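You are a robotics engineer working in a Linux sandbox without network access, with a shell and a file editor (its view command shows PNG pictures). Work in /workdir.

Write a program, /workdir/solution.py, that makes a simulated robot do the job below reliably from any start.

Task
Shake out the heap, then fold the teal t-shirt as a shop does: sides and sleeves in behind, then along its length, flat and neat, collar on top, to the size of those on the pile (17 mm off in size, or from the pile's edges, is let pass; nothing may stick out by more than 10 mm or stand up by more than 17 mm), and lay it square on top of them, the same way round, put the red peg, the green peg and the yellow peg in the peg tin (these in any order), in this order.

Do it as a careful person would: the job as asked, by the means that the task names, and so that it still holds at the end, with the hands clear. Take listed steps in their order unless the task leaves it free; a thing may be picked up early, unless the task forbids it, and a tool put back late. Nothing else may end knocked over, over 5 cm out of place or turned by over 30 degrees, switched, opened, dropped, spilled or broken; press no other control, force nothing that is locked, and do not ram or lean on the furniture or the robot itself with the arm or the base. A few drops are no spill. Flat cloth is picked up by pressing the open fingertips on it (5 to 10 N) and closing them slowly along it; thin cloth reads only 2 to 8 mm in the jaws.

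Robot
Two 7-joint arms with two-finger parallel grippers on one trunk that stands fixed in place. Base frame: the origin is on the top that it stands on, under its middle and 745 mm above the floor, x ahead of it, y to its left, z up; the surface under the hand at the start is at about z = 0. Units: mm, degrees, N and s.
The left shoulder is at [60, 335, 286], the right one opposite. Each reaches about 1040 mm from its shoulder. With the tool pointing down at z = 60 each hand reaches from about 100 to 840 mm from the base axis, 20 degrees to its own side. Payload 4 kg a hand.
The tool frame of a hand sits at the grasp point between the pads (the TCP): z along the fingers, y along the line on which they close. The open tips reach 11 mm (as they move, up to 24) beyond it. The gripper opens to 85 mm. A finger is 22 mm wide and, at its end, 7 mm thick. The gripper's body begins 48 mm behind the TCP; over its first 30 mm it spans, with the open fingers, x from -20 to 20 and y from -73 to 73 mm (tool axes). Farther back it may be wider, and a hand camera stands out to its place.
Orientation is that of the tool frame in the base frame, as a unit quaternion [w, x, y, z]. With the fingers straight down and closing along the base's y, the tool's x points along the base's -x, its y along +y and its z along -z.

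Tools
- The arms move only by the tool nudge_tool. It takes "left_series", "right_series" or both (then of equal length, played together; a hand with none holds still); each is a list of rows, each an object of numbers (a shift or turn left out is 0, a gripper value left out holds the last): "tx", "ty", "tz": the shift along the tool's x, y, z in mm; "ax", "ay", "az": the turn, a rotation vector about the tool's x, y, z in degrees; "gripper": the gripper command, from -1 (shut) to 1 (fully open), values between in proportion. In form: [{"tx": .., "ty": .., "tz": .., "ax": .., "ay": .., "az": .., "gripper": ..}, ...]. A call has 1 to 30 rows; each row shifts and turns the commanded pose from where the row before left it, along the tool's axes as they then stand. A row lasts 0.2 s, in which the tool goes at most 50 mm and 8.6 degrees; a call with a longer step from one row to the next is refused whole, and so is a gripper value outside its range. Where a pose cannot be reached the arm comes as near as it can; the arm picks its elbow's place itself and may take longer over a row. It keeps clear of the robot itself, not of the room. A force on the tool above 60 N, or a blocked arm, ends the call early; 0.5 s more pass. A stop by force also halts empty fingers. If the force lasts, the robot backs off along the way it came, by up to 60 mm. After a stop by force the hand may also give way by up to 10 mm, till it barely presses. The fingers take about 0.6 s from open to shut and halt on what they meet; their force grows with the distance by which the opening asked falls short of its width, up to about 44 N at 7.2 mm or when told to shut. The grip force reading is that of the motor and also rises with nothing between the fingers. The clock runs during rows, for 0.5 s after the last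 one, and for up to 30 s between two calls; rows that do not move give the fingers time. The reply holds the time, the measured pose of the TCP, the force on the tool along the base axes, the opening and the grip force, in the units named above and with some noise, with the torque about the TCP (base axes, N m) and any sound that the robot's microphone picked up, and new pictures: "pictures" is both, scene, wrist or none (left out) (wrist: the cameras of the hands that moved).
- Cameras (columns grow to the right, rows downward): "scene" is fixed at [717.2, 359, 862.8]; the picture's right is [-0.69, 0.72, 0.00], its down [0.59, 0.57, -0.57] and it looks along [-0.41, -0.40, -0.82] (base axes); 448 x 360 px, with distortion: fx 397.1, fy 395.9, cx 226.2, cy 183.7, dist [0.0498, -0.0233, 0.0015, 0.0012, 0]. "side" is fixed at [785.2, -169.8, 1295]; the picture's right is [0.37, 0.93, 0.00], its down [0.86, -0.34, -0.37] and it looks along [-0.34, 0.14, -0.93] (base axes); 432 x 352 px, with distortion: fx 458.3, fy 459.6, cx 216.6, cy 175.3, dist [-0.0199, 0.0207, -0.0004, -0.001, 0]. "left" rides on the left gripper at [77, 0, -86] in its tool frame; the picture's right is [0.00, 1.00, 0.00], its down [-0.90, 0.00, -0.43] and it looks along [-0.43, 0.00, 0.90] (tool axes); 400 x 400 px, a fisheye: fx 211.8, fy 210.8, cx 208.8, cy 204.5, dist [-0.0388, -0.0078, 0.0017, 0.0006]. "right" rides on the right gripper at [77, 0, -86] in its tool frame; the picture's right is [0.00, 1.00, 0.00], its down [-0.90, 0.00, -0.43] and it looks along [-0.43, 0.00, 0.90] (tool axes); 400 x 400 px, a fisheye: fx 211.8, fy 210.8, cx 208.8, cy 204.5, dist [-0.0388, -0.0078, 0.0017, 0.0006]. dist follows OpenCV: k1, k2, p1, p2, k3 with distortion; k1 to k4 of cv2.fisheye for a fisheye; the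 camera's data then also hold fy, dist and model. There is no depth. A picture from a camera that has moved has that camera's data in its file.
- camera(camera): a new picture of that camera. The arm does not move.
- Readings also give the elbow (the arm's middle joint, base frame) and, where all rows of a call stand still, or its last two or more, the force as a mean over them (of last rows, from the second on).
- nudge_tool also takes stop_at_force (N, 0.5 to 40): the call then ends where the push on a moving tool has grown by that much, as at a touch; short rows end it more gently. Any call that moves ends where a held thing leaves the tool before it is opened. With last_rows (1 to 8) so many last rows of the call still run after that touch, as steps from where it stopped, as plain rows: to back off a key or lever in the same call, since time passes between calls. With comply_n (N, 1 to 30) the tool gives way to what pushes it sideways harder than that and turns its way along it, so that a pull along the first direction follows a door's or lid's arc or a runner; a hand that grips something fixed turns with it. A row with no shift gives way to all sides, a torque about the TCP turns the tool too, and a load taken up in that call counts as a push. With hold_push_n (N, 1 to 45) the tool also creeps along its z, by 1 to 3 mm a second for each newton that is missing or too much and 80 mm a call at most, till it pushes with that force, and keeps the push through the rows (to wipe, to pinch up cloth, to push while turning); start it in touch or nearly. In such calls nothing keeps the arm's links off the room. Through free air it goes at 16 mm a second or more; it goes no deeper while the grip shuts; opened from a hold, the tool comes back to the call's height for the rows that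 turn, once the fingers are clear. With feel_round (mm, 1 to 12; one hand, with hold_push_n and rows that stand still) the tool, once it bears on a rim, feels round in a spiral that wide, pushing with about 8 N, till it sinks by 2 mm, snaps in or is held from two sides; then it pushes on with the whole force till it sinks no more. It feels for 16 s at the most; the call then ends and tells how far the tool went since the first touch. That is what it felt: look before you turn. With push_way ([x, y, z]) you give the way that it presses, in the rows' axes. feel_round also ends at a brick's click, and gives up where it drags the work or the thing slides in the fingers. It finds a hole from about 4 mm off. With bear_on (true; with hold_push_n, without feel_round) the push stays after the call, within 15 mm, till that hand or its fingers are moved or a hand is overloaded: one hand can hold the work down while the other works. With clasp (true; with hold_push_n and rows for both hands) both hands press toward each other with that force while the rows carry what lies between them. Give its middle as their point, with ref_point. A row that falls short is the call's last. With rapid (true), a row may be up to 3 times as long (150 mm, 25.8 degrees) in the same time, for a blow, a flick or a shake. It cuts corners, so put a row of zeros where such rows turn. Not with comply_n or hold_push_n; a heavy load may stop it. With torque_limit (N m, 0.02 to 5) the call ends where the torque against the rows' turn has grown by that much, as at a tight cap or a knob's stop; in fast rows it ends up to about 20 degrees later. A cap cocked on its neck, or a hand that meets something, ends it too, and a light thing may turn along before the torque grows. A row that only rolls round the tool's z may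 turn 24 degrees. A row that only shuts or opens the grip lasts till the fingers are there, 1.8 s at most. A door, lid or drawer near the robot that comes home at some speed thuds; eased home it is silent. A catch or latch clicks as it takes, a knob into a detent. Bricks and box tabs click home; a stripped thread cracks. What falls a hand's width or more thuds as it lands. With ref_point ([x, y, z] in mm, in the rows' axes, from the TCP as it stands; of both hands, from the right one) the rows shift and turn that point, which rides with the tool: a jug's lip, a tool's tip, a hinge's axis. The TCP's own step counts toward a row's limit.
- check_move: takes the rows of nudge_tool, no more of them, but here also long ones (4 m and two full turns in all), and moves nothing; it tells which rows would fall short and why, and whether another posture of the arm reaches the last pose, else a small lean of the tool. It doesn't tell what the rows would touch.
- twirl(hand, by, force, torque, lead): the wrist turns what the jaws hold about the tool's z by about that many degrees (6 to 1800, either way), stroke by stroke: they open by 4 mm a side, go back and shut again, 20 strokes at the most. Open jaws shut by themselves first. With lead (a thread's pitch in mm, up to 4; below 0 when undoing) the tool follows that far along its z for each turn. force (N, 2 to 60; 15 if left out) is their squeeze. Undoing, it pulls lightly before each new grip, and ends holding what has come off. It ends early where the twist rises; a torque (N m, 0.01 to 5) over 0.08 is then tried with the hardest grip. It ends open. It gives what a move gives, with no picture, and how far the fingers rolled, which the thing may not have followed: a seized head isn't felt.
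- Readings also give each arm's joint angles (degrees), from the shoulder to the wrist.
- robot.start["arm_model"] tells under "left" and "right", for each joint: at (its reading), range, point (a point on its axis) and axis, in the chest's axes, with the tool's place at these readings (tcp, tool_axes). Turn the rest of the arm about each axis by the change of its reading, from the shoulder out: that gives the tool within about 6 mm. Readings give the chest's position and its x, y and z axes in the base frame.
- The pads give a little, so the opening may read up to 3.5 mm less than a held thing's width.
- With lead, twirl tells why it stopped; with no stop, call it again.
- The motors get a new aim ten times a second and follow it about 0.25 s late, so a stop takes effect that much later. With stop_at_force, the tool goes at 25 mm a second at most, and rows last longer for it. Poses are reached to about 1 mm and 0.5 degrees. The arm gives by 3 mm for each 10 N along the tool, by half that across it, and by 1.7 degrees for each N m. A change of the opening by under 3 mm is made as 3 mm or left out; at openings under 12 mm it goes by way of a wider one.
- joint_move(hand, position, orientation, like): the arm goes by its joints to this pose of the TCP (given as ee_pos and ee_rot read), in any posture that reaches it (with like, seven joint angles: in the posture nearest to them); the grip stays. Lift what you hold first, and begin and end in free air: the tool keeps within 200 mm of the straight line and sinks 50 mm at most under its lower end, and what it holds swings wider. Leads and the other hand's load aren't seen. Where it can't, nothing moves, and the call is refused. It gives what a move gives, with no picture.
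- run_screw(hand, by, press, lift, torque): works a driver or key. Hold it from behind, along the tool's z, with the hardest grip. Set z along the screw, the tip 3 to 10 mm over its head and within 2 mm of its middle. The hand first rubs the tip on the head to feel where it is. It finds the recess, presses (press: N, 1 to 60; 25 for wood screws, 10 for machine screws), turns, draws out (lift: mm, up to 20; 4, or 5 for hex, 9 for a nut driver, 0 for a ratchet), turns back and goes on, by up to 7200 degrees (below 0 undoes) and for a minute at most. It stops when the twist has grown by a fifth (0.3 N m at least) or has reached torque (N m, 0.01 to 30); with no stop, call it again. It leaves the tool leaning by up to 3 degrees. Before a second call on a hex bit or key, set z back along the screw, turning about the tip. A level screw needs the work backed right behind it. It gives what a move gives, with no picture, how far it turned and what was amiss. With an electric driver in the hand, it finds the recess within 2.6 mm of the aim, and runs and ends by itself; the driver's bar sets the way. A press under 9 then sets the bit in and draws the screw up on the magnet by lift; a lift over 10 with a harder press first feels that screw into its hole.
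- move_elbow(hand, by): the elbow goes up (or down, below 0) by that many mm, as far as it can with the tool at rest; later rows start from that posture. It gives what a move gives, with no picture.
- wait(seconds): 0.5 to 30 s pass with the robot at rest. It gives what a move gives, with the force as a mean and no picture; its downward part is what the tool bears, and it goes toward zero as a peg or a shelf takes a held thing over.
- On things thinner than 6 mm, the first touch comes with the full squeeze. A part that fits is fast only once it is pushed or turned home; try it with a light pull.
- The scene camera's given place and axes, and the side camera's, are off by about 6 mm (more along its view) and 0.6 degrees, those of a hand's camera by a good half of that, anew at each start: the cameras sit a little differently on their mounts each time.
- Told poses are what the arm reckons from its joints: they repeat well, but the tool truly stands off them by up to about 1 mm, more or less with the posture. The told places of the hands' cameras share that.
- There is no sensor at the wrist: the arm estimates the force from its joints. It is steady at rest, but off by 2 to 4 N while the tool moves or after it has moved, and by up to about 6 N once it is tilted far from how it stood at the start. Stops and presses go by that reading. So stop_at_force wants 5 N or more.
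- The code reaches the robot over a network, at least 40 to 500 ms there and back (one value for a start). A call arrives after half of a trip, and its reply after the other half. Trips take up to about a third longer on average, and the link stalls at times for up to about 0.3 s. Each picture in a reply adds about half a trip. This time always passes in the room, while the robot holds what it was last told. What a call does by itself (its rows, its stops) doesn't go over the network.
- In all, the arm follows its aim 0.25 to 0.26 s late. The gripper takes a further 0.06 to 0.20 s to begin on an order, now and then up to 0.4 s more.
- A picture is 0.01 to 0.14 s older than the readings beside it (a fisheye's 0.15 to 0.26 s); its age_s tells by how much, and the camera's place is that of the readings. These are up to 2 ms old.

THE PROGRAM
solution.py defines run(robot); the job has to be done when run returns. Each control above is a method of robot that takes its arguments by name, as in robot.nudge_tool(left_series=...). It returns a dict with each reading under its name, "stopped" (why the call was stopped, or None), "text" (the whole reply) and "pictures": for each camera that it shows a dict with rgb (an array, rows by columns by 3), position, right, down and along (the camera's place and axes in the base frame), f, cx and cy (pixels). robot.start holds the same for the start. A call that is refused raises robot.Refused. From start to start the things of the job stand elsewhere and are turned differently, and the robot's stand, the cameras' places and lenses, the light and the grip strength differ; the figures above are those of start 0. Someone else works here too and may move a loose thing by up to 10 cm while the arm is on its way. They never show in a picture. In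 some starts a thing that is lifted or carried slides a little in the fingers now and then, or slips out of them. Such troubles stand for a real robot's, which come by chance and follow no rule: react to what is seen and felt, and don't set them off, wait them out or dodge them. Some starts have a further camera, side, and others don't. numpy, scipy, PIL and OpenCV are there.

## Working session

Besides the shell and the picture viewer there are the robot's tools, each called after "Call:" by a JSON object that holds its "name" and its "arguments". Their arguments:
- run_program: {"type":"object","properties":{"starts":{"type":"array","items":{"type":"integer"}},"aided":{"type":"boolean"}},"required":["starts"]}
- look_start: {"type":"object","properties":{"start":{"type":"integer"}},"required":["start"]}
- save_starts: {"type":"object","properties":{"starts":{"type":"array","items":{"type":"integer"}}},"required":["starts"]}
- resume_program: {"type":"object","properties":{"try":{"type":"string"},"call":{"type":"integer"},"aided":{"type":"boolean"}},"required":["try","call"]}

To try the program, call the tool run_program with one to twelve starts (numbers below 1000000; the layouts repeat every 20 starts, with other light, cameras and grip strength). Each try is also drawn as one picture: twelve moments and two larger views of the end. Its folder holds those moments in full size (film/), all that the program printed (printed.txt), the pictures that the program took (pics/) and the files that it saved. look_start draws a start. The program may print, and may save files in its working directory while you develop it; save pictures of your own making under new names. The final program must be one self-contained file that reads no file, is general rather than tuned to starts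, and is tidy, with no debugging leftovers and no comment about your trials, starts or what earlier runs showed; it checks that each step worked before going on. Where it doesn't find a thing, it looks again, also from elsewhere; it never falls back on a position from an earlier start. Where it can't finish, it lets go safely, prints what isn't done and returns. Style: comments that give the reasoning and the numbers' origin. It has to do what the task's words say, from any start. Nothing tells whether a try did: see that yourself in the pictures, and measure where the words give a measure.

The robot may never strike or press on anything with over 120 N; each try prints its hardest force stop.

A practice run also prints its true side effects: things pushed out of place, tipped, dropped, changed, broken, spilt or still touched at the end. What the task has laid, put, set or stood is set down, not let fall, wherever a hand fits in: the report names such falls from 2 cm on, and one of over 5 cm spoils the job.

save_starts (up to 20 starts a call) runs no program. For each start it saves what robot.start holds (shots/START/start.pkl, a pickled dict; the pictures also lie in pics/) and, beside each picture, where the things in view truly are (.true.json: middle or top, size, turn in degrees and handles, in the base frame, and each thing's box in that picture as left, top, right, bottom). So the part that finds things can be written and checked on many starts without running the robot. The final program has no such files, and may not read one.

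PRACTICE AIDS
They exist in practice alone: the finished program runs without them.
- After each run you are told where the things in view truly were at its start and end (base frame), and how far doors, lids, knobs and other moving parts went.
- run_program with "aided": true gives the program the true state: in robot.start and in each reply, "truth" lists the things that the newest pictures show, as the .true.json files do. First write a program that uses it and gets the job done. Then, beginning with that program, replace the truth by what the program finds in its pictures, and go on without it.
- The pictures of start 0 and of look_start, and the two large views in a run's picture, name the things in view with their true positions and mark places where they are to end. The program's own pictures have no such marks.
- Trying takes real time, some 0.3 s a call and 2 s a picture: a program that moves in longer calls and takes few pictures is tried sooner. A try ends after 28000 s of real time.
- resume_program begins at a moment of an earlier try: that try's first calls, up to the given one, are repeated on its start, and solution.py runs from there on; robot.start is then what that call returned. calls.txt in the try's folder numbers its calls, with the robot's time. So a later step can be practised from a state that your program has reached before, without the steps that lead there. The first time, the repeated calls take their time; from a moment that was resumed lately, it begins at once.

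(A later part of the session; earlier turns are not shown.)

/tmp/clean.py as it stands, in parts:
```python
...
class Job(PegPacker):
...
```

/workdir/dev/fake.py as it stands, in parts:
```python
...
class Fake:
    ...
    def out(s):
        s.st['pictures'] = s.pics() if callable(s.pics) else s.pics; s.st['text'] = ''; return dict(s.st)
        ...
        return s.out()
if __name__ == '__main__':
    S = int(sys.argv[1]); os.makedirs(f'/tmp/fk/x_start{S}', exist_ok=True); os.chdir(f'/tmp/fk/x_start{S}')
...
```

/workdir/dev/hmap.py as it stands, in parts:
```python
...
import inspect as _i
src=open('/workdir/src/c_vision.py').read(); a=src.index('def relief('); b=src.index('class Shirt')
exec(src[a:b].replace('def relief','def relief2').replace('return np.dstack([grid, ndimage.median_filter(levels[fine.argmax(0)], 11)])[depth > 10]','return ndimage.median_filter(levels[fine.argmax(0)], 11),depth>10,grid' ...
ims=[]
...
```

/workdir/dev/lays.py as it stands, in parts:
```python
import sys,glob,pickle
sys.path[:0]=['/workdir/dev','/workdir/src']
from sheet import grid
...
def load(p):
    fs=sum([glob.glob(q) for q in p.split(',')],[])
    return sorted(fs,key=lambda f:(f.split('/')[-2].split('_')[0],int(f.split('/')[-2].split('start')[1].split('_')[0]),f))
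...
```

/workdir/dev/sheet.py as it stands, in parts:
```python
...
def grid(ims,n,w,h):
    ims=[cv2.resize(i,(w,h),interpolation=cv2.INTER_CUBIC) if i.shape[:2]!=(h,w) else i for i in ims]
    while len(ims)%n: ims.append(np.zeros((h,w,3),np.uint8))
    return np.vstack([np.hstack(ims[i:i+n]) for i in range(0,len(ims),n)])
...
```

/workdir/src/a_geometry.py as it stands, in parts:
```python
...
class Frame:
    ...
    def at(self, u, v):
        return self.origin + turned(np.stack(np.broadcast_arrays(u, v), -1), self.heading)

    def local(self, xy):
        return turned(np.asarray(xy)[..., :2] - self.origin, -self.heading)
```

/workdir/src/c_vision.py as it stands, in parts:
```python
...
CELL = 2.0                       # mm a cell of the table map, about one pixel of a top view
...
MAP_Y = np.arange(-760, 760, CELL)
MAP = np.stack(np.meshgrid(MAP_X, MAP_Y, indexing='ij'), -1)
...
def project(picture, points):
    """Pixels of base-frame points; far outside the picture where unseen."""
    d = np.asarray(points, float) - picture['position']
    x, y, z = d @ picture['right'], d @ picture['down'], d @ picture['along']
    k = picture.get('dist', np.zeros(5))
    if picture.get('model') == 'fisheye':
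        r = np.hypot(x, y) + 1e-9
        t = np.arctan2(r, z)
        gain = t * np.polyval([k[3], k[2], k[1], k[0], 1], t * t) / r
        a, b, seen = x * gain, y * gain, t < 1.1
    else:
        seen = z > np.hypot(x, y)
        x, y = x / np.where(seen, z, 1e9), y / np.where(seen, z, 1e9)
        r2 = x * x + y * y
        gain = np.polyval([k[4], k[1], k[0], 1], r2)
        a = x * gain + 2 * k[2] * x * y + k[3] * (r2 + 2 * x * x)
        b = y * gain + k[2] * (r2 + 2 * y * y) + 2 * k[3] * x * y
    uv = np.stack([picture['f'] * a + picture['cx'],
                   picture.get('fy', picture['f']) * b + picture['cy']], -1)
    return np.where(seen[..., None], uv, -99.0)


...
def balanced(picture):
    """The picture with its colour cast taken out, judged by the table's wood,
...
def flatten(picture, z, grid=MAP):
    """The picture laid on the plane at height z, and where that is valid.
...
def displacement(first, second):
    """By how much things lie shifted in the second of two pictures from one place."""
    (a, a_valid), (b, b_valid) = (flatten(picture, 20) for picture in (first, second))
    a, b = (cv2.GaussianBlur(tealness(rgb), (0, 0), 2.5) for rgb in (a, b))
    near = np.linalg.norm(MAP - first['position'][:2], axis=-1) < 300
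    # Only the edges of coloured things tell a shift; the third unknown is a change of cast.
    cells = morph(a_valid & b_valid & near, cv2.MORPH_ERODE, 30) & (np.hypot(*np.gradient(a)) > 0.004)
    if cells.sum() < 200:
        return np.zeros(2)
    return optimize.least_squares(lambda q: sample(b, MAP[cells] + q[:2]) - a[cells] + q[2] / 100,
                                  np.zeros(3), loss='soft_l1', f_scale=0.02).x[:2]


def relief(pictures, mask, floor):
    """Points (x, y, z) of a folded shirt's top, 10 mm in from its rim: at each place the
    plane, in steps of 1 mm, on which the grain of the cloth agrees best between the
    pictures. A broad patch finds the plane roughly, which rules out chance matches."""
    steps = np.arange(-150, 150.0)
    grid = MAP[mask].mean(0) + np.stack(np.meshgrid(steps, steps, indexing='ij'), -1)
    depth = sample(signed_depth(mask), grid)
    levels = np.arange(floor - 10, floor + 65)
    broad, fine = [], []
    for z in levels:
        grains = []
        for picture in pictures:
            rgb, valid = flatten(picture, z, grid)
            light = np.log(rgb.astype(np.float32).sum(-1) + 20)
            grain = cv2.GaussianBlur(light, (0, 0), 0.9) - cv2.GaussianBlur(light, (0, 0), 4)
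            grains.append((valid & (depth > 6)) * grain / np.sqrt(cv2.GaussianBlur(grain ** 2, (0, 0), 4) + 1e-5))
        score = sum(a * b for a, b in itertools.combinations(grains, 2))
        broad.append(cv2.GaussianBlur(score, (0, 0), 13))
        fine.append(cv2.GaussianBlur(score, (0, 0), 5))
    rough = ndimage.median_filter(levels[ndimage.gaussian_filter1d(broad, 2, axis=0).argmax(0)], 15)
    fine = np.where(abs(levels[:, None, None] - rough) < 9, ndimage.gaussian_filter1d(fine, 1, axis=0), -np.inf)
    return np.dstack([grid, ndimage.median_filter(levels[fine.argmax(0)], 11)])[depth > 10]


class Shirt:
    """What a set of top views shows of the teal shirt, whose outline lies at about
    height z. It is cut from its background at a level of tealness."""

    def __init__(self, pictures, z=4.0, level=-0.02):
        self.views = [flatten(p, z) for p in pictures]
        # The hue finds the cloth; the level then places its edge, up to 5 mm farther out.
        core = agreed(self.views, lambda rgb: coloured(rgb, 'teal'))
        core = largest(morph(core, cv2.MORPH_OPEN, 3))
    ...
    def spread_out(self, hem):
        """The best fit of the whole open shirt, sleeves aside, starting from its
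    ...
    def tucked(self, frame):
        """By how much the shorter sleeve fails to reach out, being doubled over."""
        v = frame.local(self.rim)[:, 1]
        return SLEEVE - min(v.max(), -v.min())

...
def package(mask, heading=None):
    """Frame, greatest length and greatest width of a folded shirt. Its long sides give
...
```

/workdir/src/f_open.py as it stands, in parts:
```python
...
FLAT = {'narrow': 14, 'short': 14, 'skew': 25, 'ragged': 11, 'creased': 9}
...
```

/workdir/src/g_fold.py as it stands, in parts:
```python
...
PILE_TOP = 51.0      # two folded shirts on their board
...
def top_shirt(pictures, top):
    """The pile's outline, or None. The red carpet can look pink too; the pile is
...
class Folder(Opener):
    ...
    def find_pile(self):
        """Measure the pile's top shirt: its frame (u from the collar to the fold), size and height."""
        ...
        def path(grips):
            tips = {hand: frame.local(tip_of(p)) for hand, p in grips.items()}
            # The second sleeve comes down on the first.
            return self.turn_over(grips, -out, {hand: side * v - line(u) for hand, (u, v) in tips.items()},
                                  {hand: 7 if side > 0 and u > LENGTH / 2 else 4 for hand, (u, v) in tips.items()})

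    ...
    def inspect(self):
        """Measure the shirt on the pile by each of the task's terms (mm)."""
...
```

View /workdir/view/a.png

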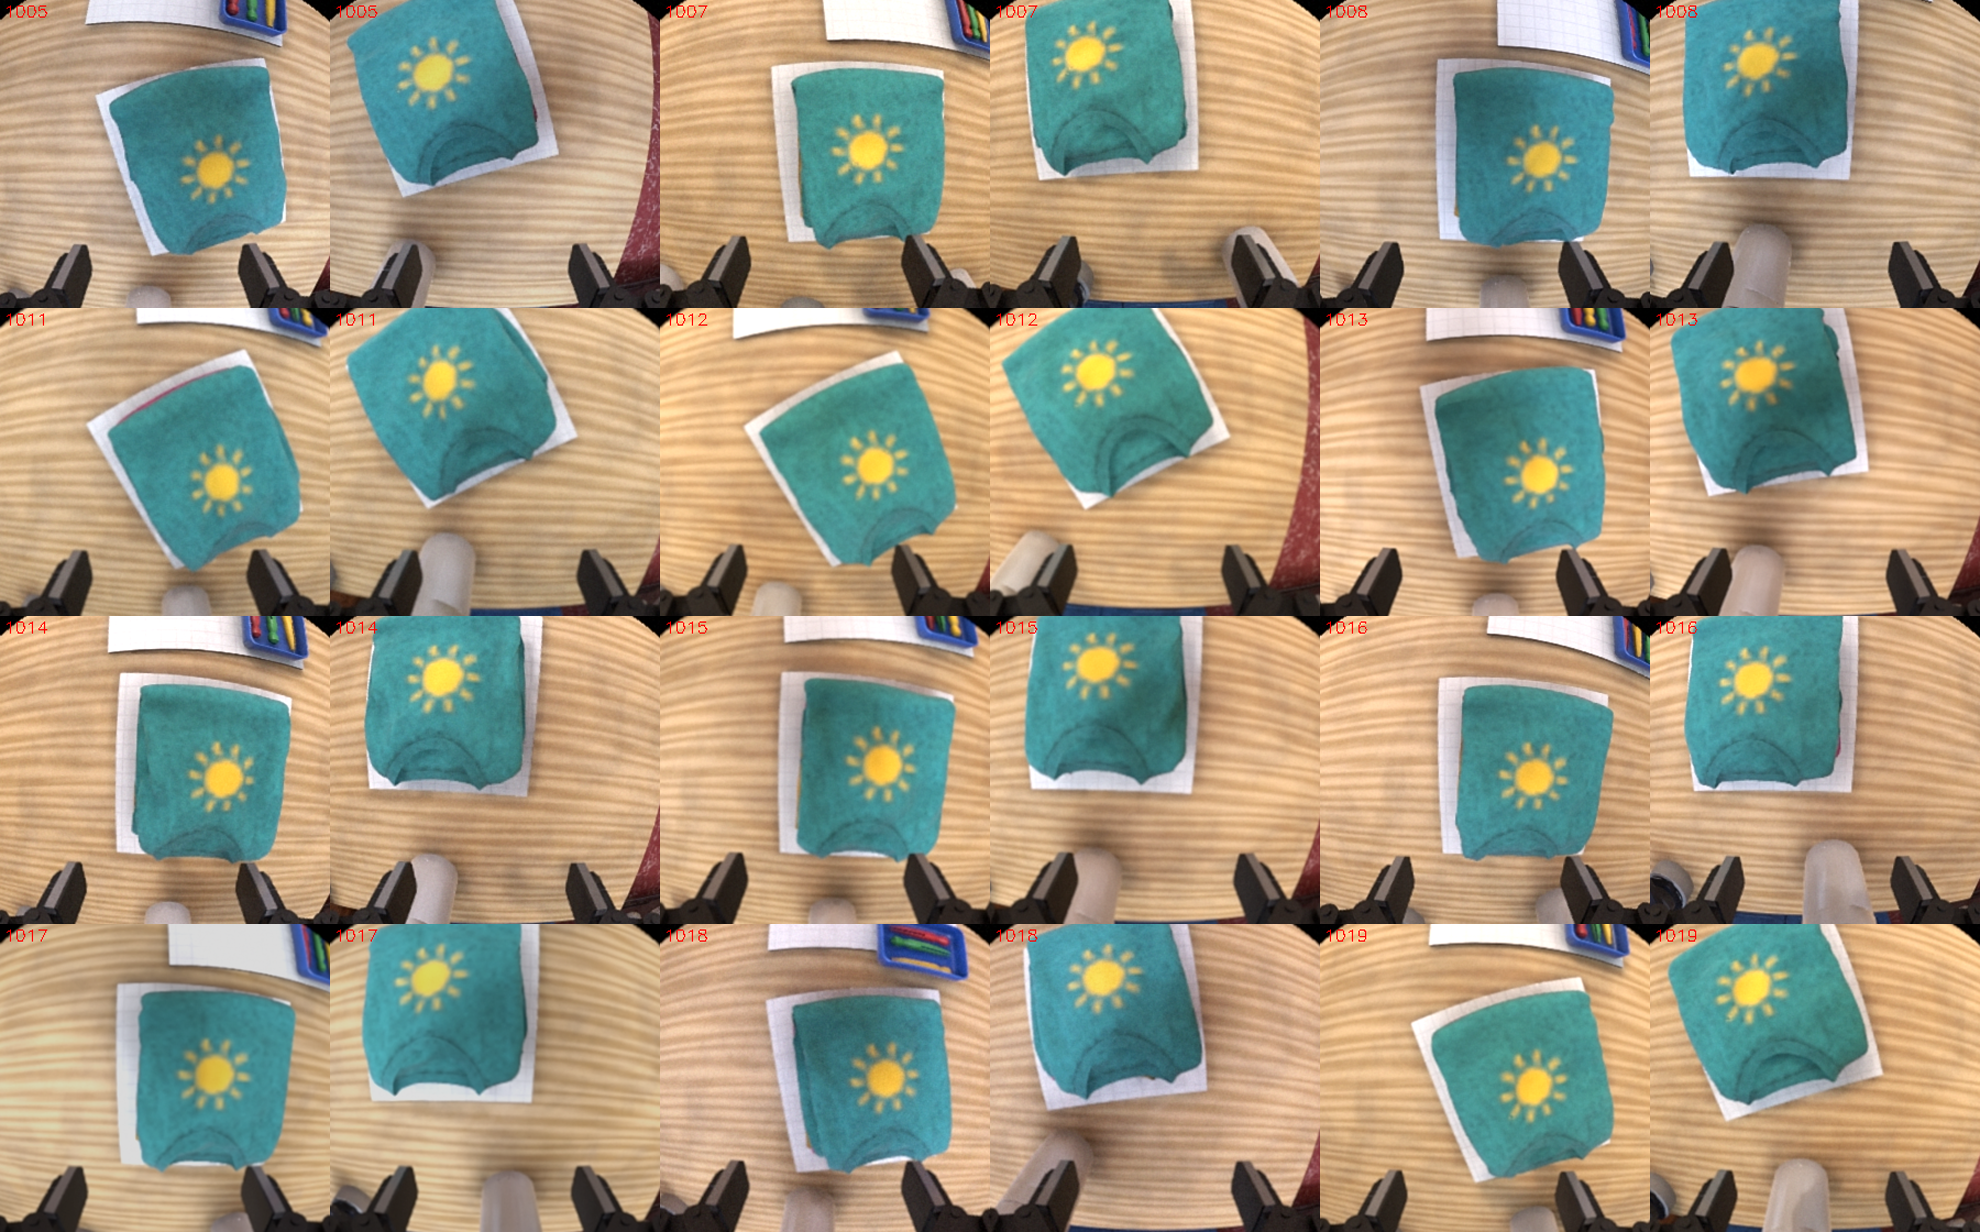

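View /workdir/runs/015_start1011/film.png

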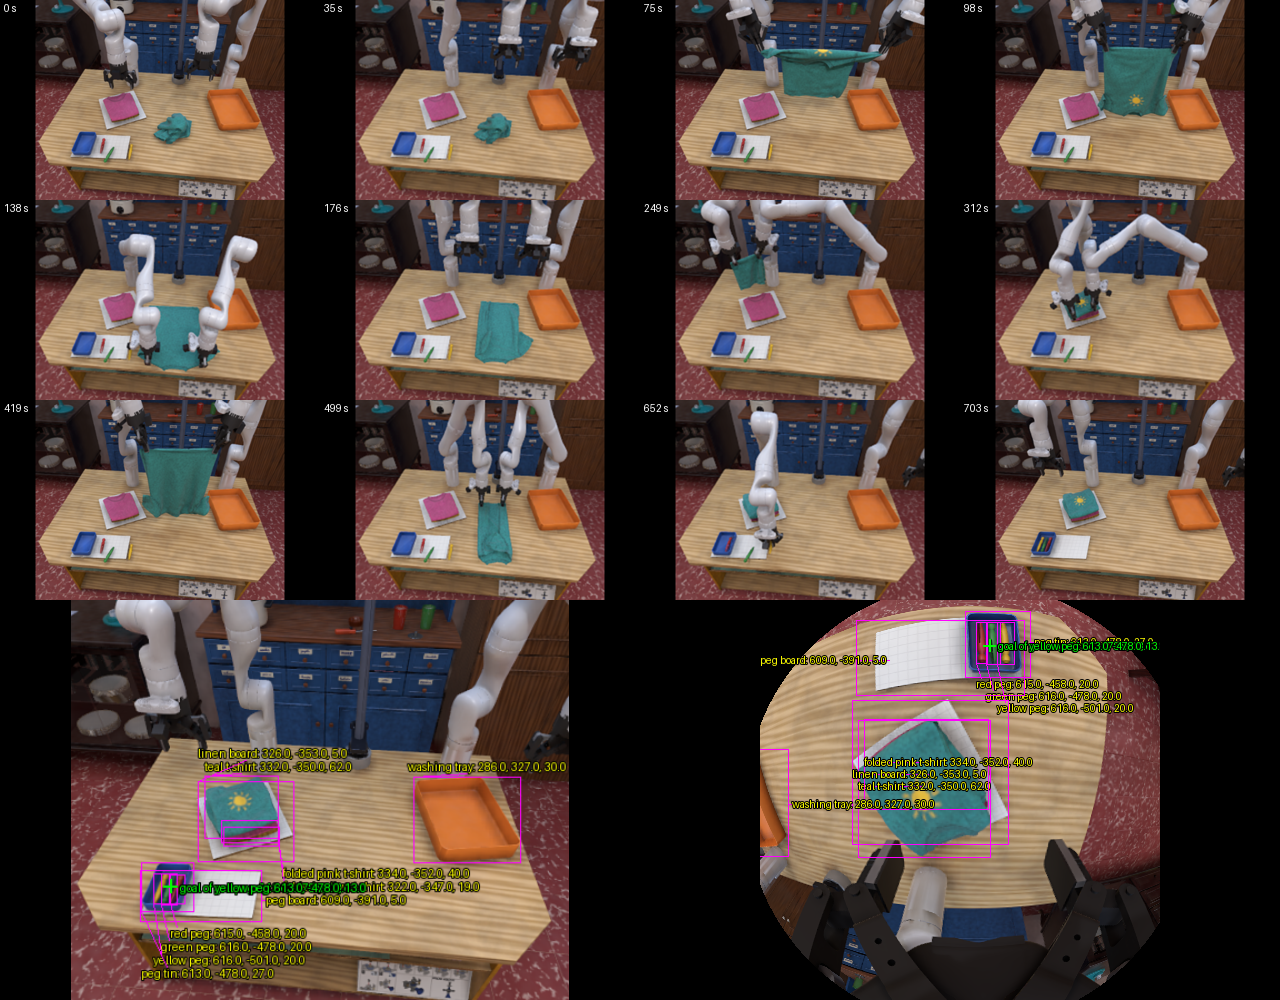

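```bash
cd /workdir; cat > dev/post.py <<'E'
"""post.py run starts: re-measure every four-view group of a clean run; ortho + height map"""
import sys,json,glob,os
sys.path[:0]=['/workdir/dev']
from lays import *
from fake import Fake
src=open('/workdir/src/c_vision.py').read(); a=src.index('def relief('); b=src.index('class Shirt')
exec(src[a:b].replace('def relief','def relief2').replace('return np.dstack([grid, ndimage.median_filter(levels[fine.argmax(0)], 11)])[depth > 10]','return ndimage.median_filter(levels[fine.argmax(0)], 11),depth>10,grid'))
def pic(f):
    j=json.load(open(f[:-4]+'.json')); p={k:(np.array(v) if isinstance(v,list) else v) for k,v in j.items()}; p['rgb']=cv2.imread(f)[...,::-1].copy(); return balanced(p)
num=lambda f:int(f.split('/')[-1].split('_')[0])
def groups(d):
    fs=sorted(glob.glob(d+'/pics/*_right.png'),key=num); out=[]; cur=[]
    for f in fs:
        z=json.load(open(f[:-4]+'.json'))['position'][2]
        if 295<z<335: cur.append(f)
        else: cur=[]
        if len(cur)==4: out.append(cur); cur=[]
    return out
if __name__=='__main__':
    ims=[]; mode=sys.argv[3] if len(sys.argv)>3 else 'all'
    for s in sys.argv[2].split(','):
        d=f'/workdir/runs/{sys.argv[1]}_start{s}'; J=Job(Fake(7)); T={int(l.split()[0]):l.split()[1] for l in open(d+'/calls.txt') if l[0].isdigit()}
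        G=groups(d)
        for i,g in enumerate(G):
            P=[pic(f) for f in g]; J.views_round=lambda xy:P
            m=top_shirt(P,PILE_TOP); teal=Shirt(P,63,0.07)
            if m is not None and m.sum()*4>36000:
                J.look=lambda y:setattr(J,'pictures',P); J.find_pile(); print(s,num(g[0]),T.get(num(g[0])),'pile',J.pile.origin.round(),round(J.pile.heading,1),round(J.length),round(J.width),J.top); continue
            if mode=='last' and i<len(G)-1: continue
            try: F=J.inspect()
            except Trouble as t: print(s,num(g[0]),t); continue
            sh=J.shirt; fr,l,w=package(sh.mask,J.pile.heading); u,v=J.pile.local(sh.rim).T
            print(s,num(g[0]),T.get(num(g[0])),{k:round(float(x)) for k,x in F.items()},f'{l:.0f}x{w:.0f} turn {fr.heading-J.pile.heading:.1f} u {u.min():.0f}..{u.max():.0f} v {v.min():.0f}..{v.max():.0f} max {np.percentile(J.surface[:,2],99.5)-J.top+51:.0f}',flush=True)
            U,Vv=np.meshgrid(np.linspace(150,-150,300),np.linspace(150,-150,300),indexing='ij'); gr=J.pile.at(U,Vv)
            im=np.mean([flatten(p,J.top+20,gr)[0] for p in P],0); im=np.clip(im*150/np.median(im[100:200,100:200,1]),0,255).astype(np.uint8)[...,::-1].copy()
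            cv2.rectangle(im,(int(150-J.width/2),int(150-J.length/2)),(int(150+J.width/2),int(150+J.length/2)),(0,0,255),1)
            cv2.putText(im,f'{s} #{num(g[0])}',(3,15),0,0.5,(0,0,0),2); ims.append(im)
            q=J.pile.local(J.surface); hm=np.full((300,300),np.nan); ix=np.clip(np.round(149.5-q).astype(int),0,299); hm[ix[:,0],ix[:,1]]=J.surface[:,2]-J.top+51
            h8=cv2.dilate(np.nan_to_num(np.clip((hm-55)*255/35,1,255)).astype(np.uint8),np.ones((2,2))); c=cv2.applyColorMap(h8,cv2.COLORMAP_JET); c[h8==0]=40; ims.append(c)
    cv2.imwrite('/workdir/view/a.png',grid(ims,8,240,240))
E
python3 dev/post.py 015 1008,1011,1015,1018
```

```text
1008 16 62.6 pile [ 331. -348.] -0.1 227 185 53.0
1008 102 300.5 pile [ 331. -348.] 0.0 227 185 50.0
1008 118 330.5 {'size': 2, 'edges': 20, 'sticks out': 4, 'stands up': 23} 225x186 turn 3.8 u -111..111 v -104..82 max 95
1008 131 364.0 {'size': 3, 'edges': 12, 'sticks out': 2, 'stands up': 18} 227x188 turn -2.3 u -123..107 v -90..98 max 90
1008 154 417.7 {'size': 5, 'edges': 14, 'sticks out': 3, 'stands up': 13} 228x190 turn -2.0 u -125..105 v -90..98 max 85
1008 310 836.4 pile [ 332. -348.] 0.0 225 185 53.0
1008 324 875.5 {'size': 7, 'edges': 14, 'sticks out': 5, 'stands up': 22} 225x192 turn 3.4 u -112..108 v -106..84 max 94
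1008 335 903.8 {'size': 14, 'edges': 18, 'sticks out': 7, 'stands up': 18} 230x199 turn -0.4 u -126..104 v -92..106 max 90
1008 347 927.5 {'size': 26, 'edges': 14, 'sticks out': 8, 'stands up': 19} 225x211 turn -0.2 u -114..110 v -106..104 max 91
1008 492 1324.7 pile [ 330. -349.] 0.2 225 183 53.0
1008 505 1355.4 {'size': 4, 'edges': 16, 'sticks out': 9, 'stands up': 17} 226x187 turn 2.3 u -102..118 v -97..89 max 89
1008 516 1379.4 {'size': 31, 'edges': 12, 'sticks out': 14, 'stands up': 11} 256x207 turn 8.4 u -124..116 v -93..97 max 83
1008 528 1405.9 {'size': 34, 'edges': 84, 'sticks out': 16, 'stands up': 24} 223x218 turn 3.0 u -102..116 v -102..109 max 96
1008 735 1935.3 pile [ 330. -348.] -0.1 225 185 54.0
1008 748 1969.6 {'size': 6, 'edges': 8, 'sticks out': 3, 'stands up': 13} 219x189 turn 2.1 u -110..108 v -98..90 max 85
1008 768 None {'size': 5, 'edges': 6, 'sticks out': 3, 'stands up': 7} 220x188 turn 1.9 u -112..108 v -98..90 max 79
1008 807 None {'size': 5, 'edges': 6, 'sticks out': 3, 'stands up': 7} 220x188 turn 2.0 u -112..108 v -98..90 max 79
1011 15 57.4 pile [ 337. -354.] 29.6 226 186 52.0
1011 103 300.7 pile [ 336. -355.] 29.6 227 186 52.0
1011 117 344.0 {'size': 9, 'edges': 14, 'sticks out': 5, 'stands up': 22} 218x194 turn -0.2 u -111..106 v -100..93 max 94
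1011 131 384.9 {'size': 12, 'edges': 18, 'sticks out': 14, 'stands up': 21} 227x197 turn 0.5 u -114..114 v -95..101 max 93
1011 144 416.4 {'size': 28, 'edges': 18, 'sticks out': 10, 'stands up': 21} 226x213 turn -0.8 u -110..113 v -104..109 max 93
1011 217 607.8 pile [ 336. -355.] 29.7 227 186 53.0
1011 231 642.6 {'size': 11, 'edges': 10, 'sticks out': 6, 'stands up': 15} 227x197 turn -1.5 u -122..106 v -100..97 max 87
1011 252 687.2 {'size': 11, 'edges': 11, 'sticks out': 5, 'stands up': 11} 222x197 turn -1.9 u -117..104 v -98..99 max 83
1011 297 None {'size': 11, 'edges': 11, 'sticks out': 5, 'stands up': 11} 222x197 turn -1.9 u -117..104 v -97..99 max 83
1015 15 59.1 pile [ 354. -373.] -1.0 227 185 52.0
1015 143 428.6 pile [ 354. -373.] -1.0 227 185 52.0
1015 157 475.2 {'size': 20, 'edges': 12, 'sticks out': 10, 'stands up': 17} 222x205 turn 0.4 u -107..114 v -103..101 max 89
1015 170 518.3 {'size': 22, 'edges': 22, 'sticks out': 8, 'stands up': 10} 221x207 turn -4.4 u -115..113 v -96..112 max 82
1015 183 546.2 {'size': 36, 'edges': 22, 'sticks out': 9, 'stands up': 8} 223x221 turn 0.1 u -113..109 v -108..112 max 80
1015 292 857.1 pile [ 354. -373.] -1.0 227 185 52.0
1015 305 890.5 {'size': 10, 'edges': 18, 'sticks out': 4, 'stands up': 27} 223x175 turn 1.9 u -107..113 v -94..83 max 99
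1015 317 924.0 {'size': 2, 'edges': 8, 'sticks out': 7, 'stands up': 13} 225x187 turn -0.3 u -115..110 v -92..94 max 85
1015 337 None {'size': 2, 'edges': 10, 'sticks out': 7, 'stands up': 9} 225x187 turn -0.3 u -115..109 v -92..94 max 81
1015 378 None {'size': 2, 'edges': 10, 'sticks out': 7, 'stands up': 10} 225x187 turn -0.2 u -115..109 v -92..94 max 82
1018 16 64.5 pile [ 300. -418.] 8.9 225 185 50.0
1018 86 244.9 pile [ 301. -418.] 9.0 226 186 48.0
1018 103 275.9 {'size': 3, 'edges': 12, 'sticks out': 5, 'stands up': 14} 229x187 turn 3.0 u -116..108 v -100..88 max 86
1018 125 336.3 {'size': 1, 'edges': 9, 'sticks out': 4, 'stands up': 10} 225x188 turn 2.0 u -113..108 v -99..89 max 82
1018 169 None {'size': 2, 'edges': 9, 'sticks out': 4, 'stands up': 18} 225x187 turn 2.0 u -114..108 v -99..89 max 90
```

View /workdir/view/a.png

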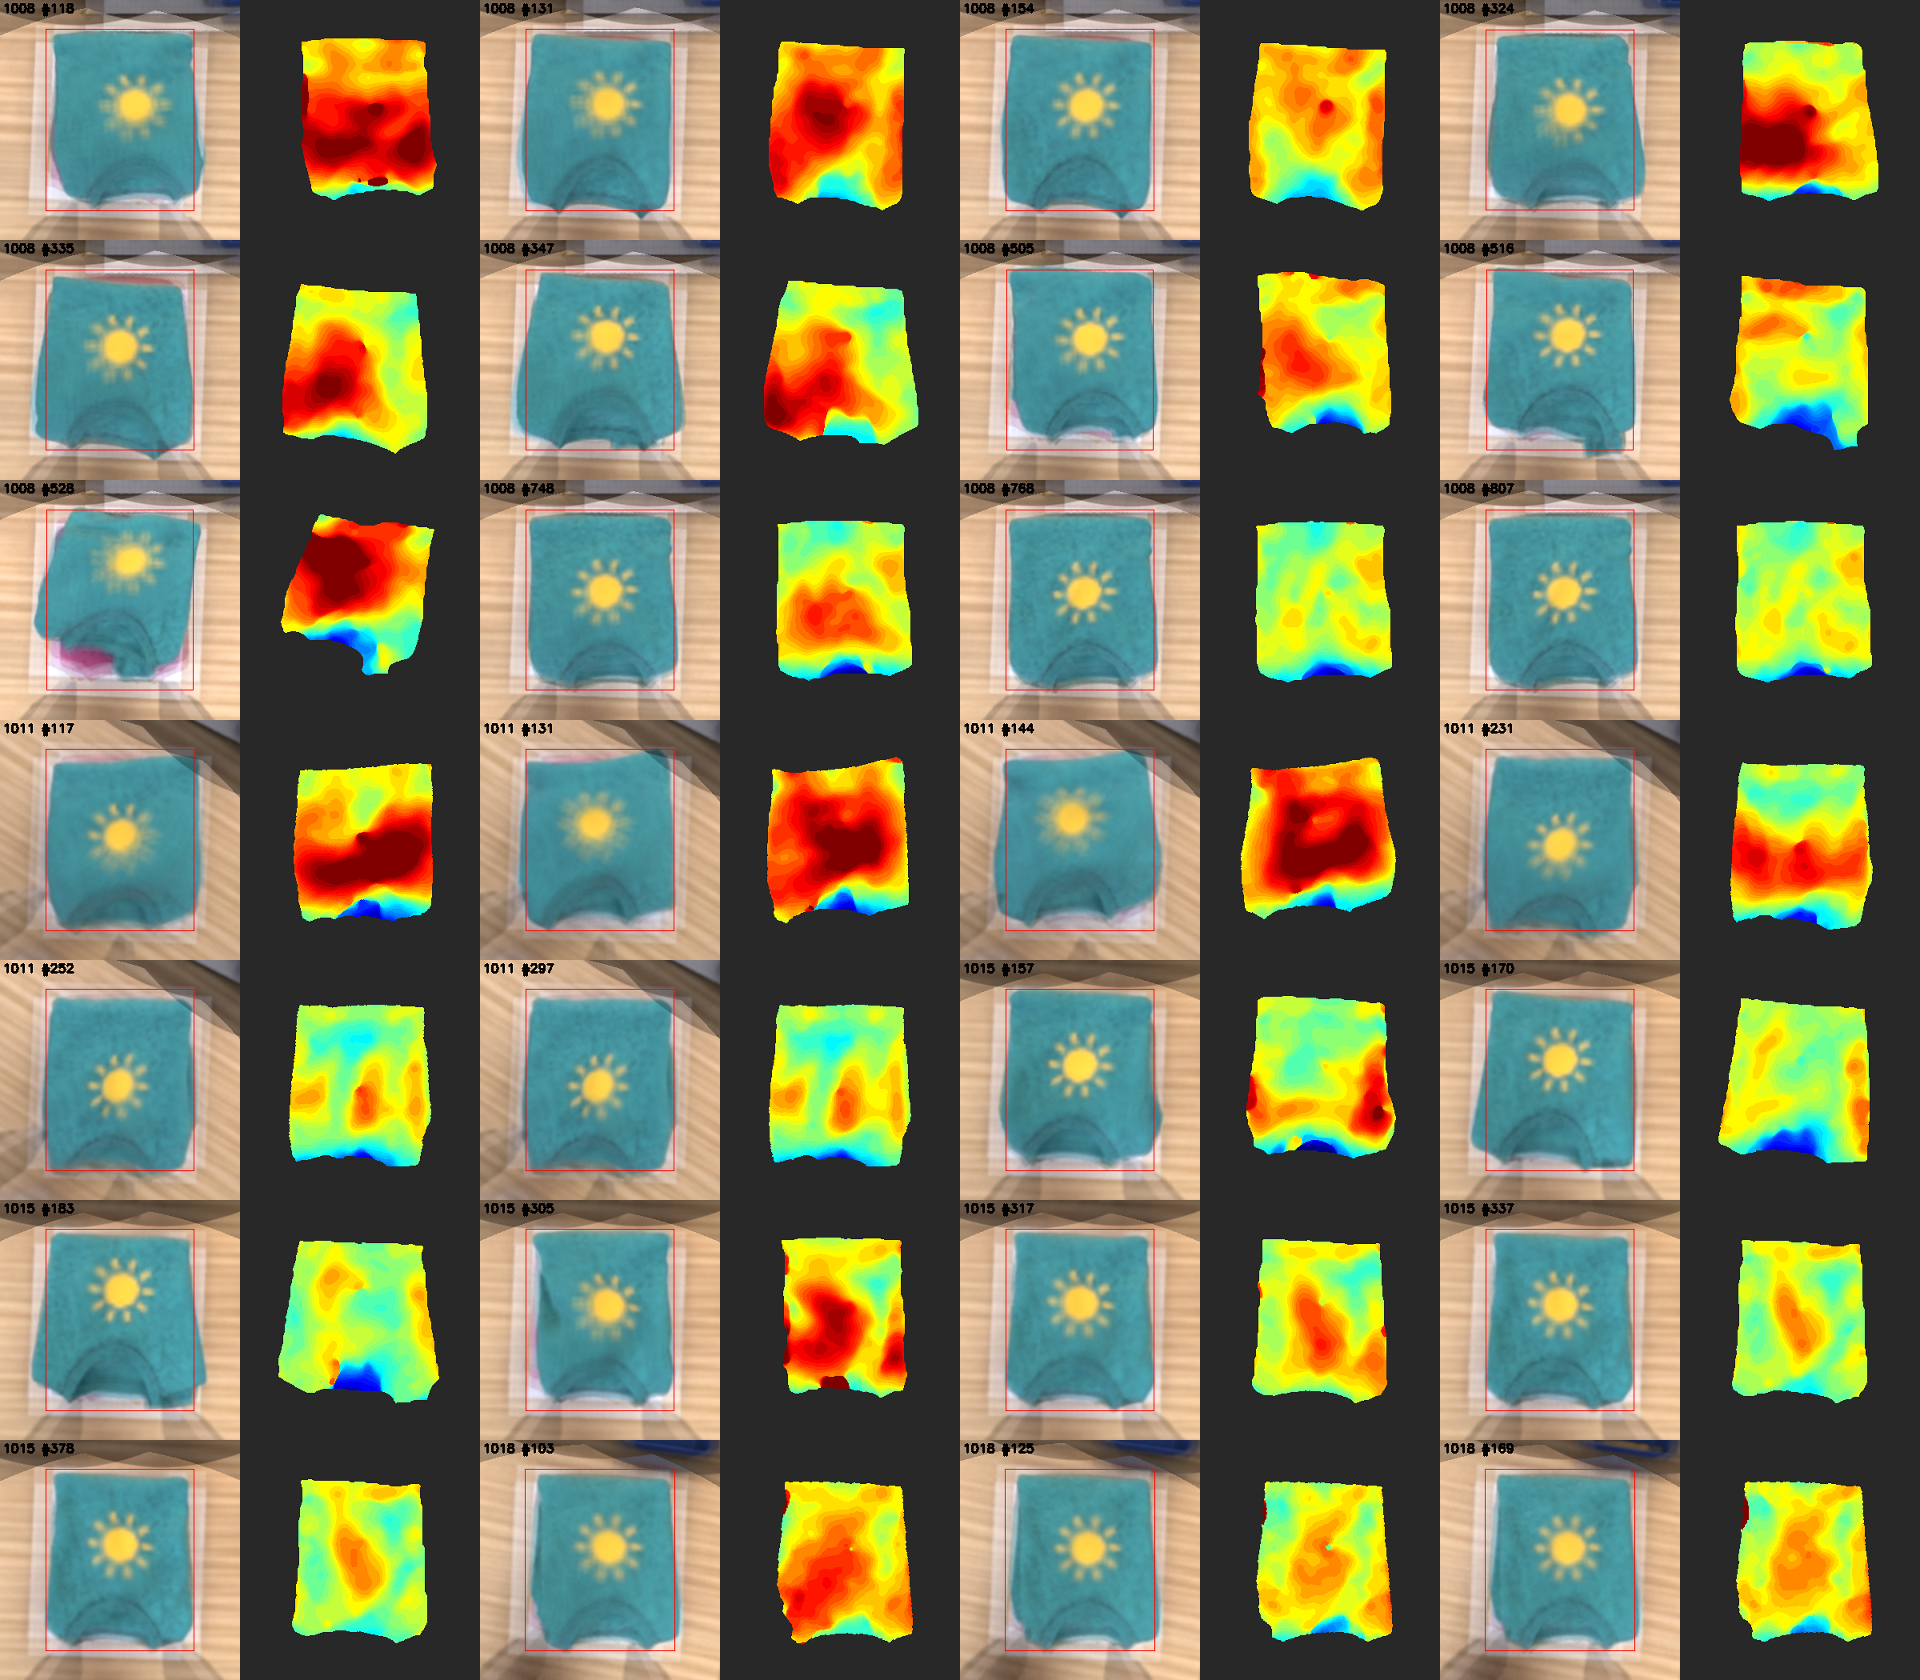

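```bash
cd /workdir; cat > dev/seq.py <<'E'
"""seq.py run start from to cols width: the two-hand looks of a clean run"""
import sys
sys.path[:0]=['/workdir/dev']
from post import *
d=f'/workdir/runs/{sys.argv[1]}_start{sys.argv[2]}'; ims=[]
for f in sorted(glob.glob(d+'/pics/*_left.png'),key=num):
    if not int(sys.argv[3])<=num(f)<=int(sys.argv[4]) or not os.path.exists(f.replace('left','right')): continue
    P=[pic(f),pic(f.replace('left','right'))]; yc=(P[0]['position'][1]+P[1]['position'][1])/2; sh=Shirt(P)
    (a,va),(b,vb)=sh.views; w=np.clip((MAP[...,1]-yc)/60+.5,0.001,.999)*va; w2=(1-w)*vb+1e-6
    im=((a*w[...,None]+b*w2[...,None])/(w+w2)[...,None]).astype(np.uint8)[...,::-1].copy()
    j=int((yc-MAP_Y[0])/CELL); im=im[45:345,max(0,j-165):max(0,j-165)+330].copy(); t=str(num(f))
    if sh.area>15000:
        hem,wd,miss=sh.hem(); fr,F=sh.spread_out(hem); t+=f' m{miss:.0f} '+' '.join(f'{k[:2]}{v:.0f}' for k,v in F.items() if v>FLAT[k])+f' t{sh.tucked(fr):.0f}'
    cv2.putText(im,t,(3,15),0,0.5,(0,0,0),3); cv2.putText(im,t,(3,15),0,0.5,(0,255,255),1); ims.append(im)
w=int(sys.argv[6]); cv2.imwrite('/workdir/view/a.png',grid(ims,int(sys.argv[5]),w,int(w*300/330)))
E
python3 dev/seq.py 015 1008 17 740 8 245
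```

```text
(no output)
```

View /workdir/view/a.png

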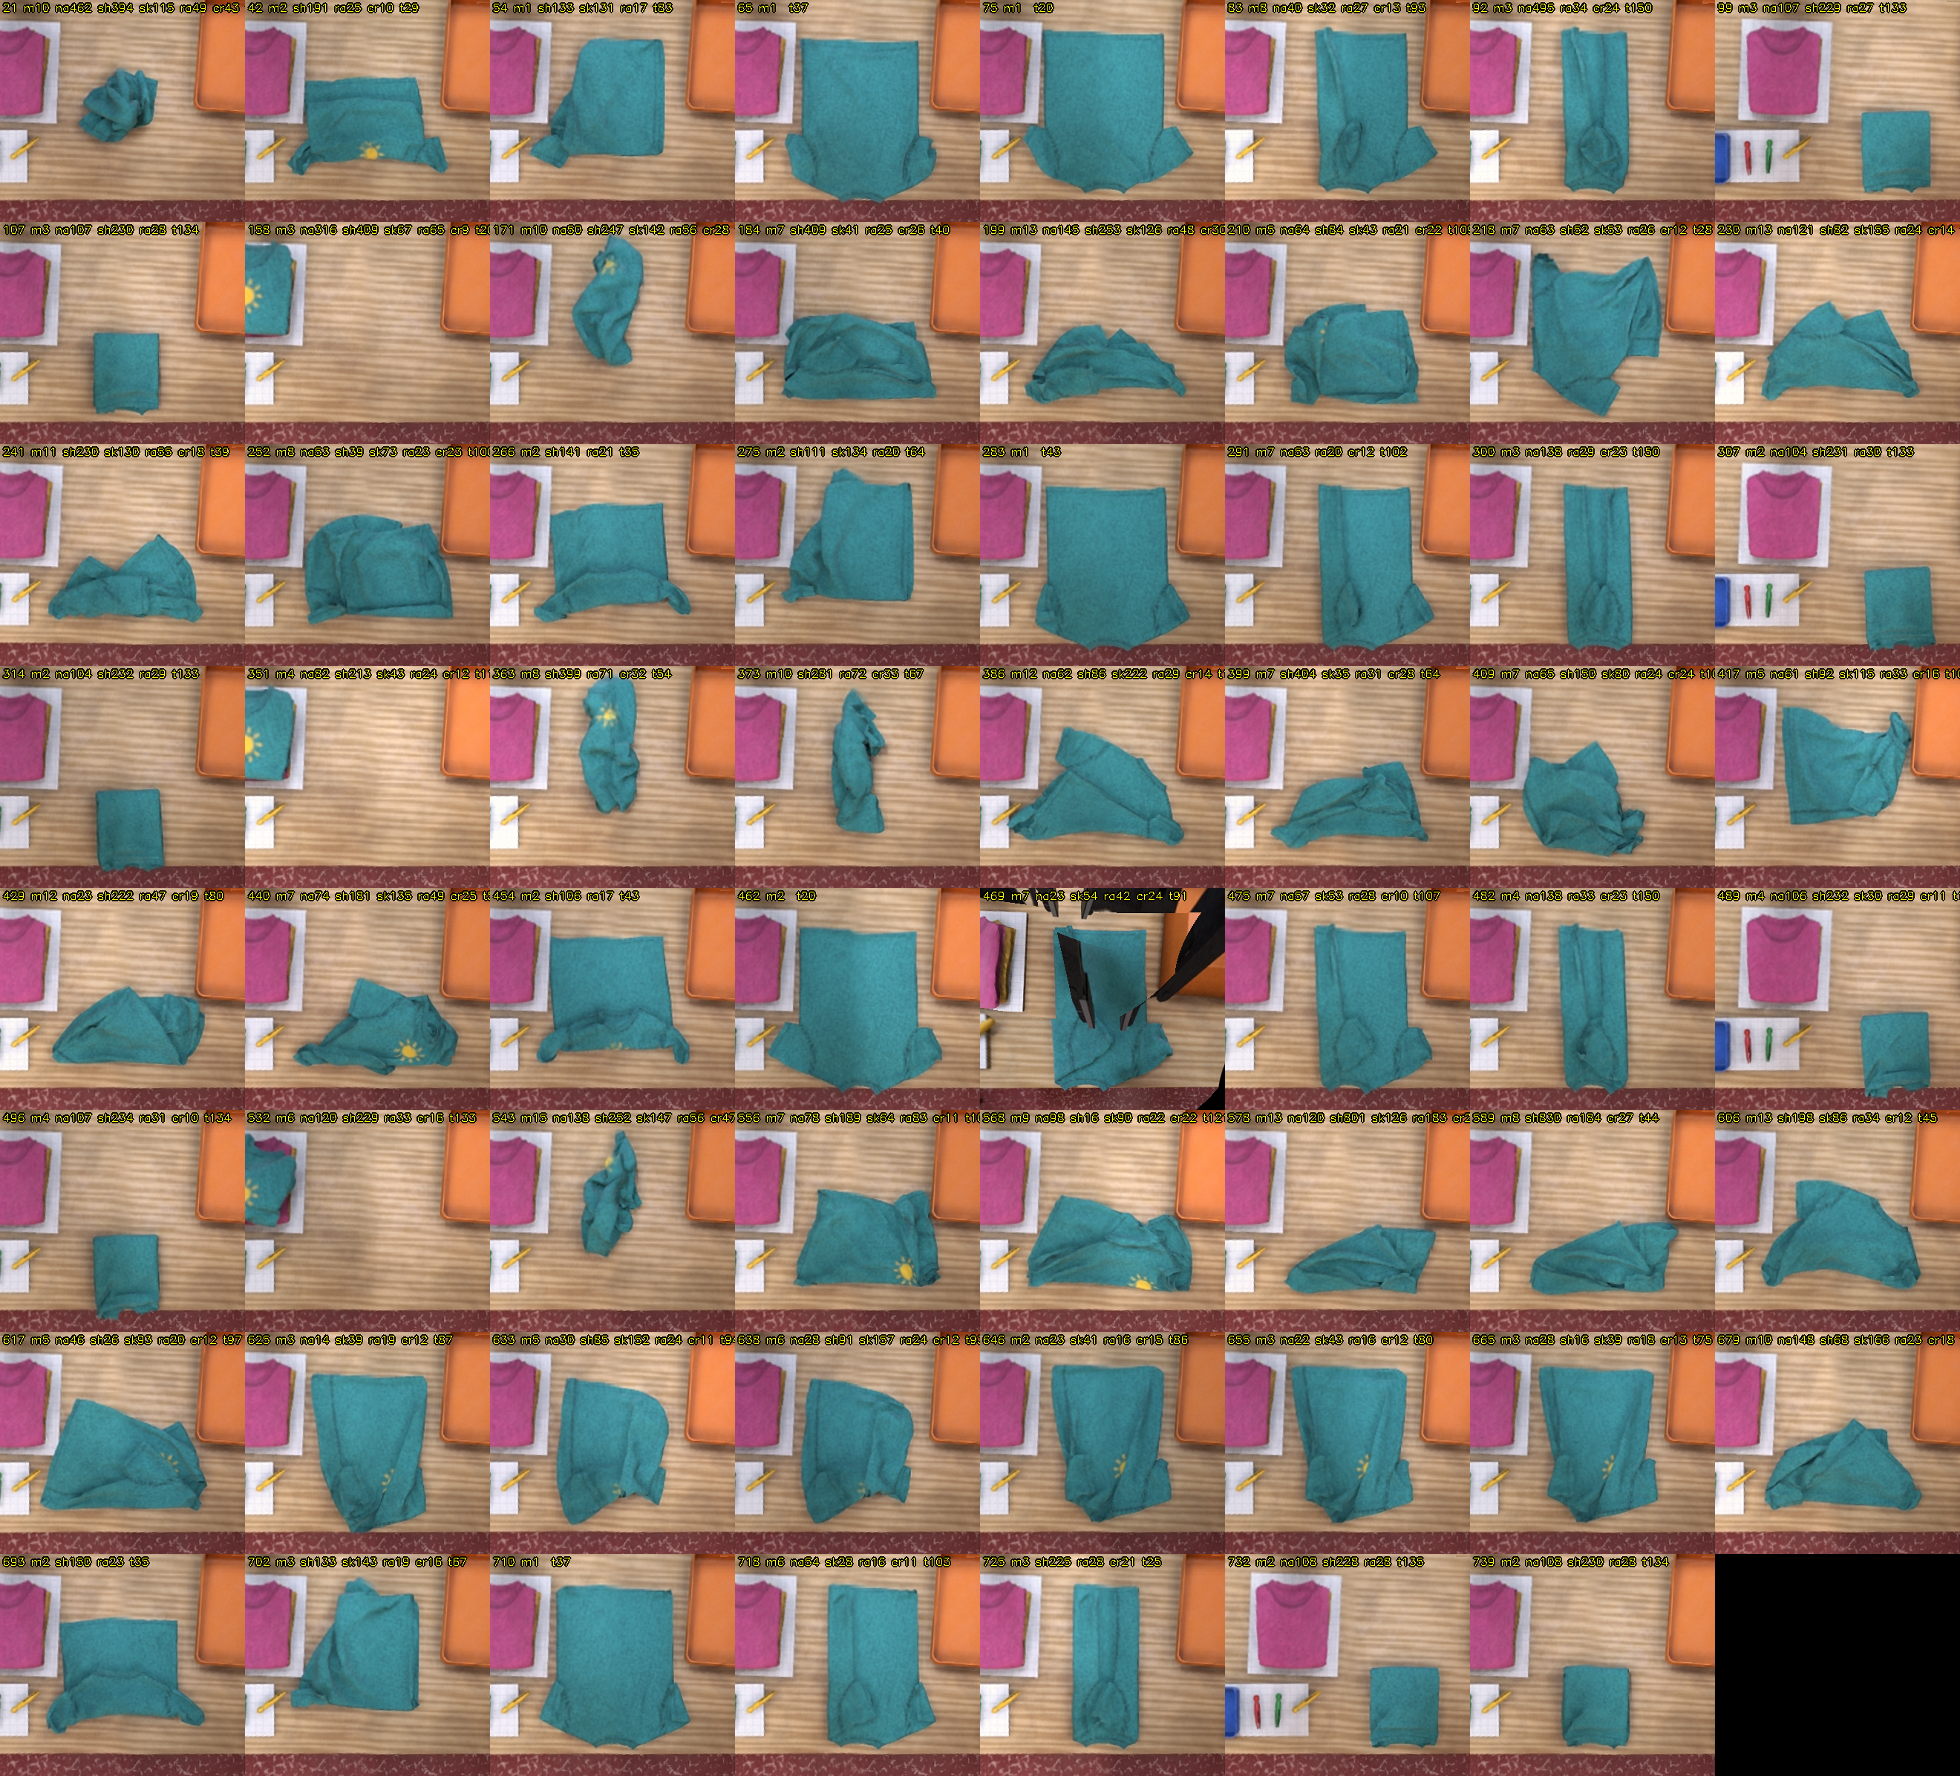

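```bash
cd /workdir; cat > dev/close.py <<'E'
"""close.py run starts: last four views, each quarter from its own camera, contrast raised"""
import sys
sys.path[:0]=['/workdir/dev']
from post import *
ims=[]
for s in sys.argv[2].split(','):
    d=f'/workdir/runs/{sys.argv[1]}_start{s}'; J=Job(Fake(7)); G=groups(d); n=0
    for g in G[::-1]:
        P=[pic(f) for f in g]; m=top_shirt(P,PILE_TOP)
        if m is not None and m.sum()*4>36000:
            J.views_round=lambda xy:P; J.look=lambda y:setattr(J,'pictures',P); J.find_pile(); break
        n+=1
    P=[pic(f) for f in G[-1]]; W=460
    U,Vv=np.meshgrid(np.linspace(135,-135,W),np.linspace(135,-135,W),indexing='ij'); gr=J.pile.at(U,Vv)
    w=np.array([np.exp(-np.linalg.norm(gr-p['position'][:2],axis=-1)/4) for p in P]); w/=w.sum(0)
    im=sum(flatten(p,J.top+18,gr)[0]*x[...,None] for p,x in zip(P,w)); g=np.median(im[150:300,100:360,1])
    im=np.clip((im-g*0.45)*150/(g*0.55),0,255).astype(np.uint8)[...,::-1].copy(); k=W/270
    cv2.rectangle(im,(int(W/2-k*J.width/2),int(W/2-k*J.length/2)),(int(W/2+k*J.width/2),int(W/2+k*J.length/2)),(0,0,255),1)
    cv2.line(im,(10,30),(10+int(10*k),30),(0,0,0),3); cv2.putText(im,f'{s} inspections {n}',(3,15),0,0.5,(0,0,0),2); ims.append(im)
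cv2.imwrite('/workdir/view/a.png',grid(ims,4,W,W))
E
python3 dev/close.py 015 1005,1007,1008,1011,1012,1013,1014,1015,1016,1017,1018,1019
```

```text
Traceback (most recent call last):
  File "/workdir/dev/close.py", line 14, in <module>
    U,Vv=np.meshgrid(np.linspace(135,-135,W),np.linspace(135,-135,W),indexing='ij'); gr=J.pile.at(U,Vv)
                                                                                        ^^^^^^^^^
AttributeError: 'NoneType' object has no attribute 'at'
```

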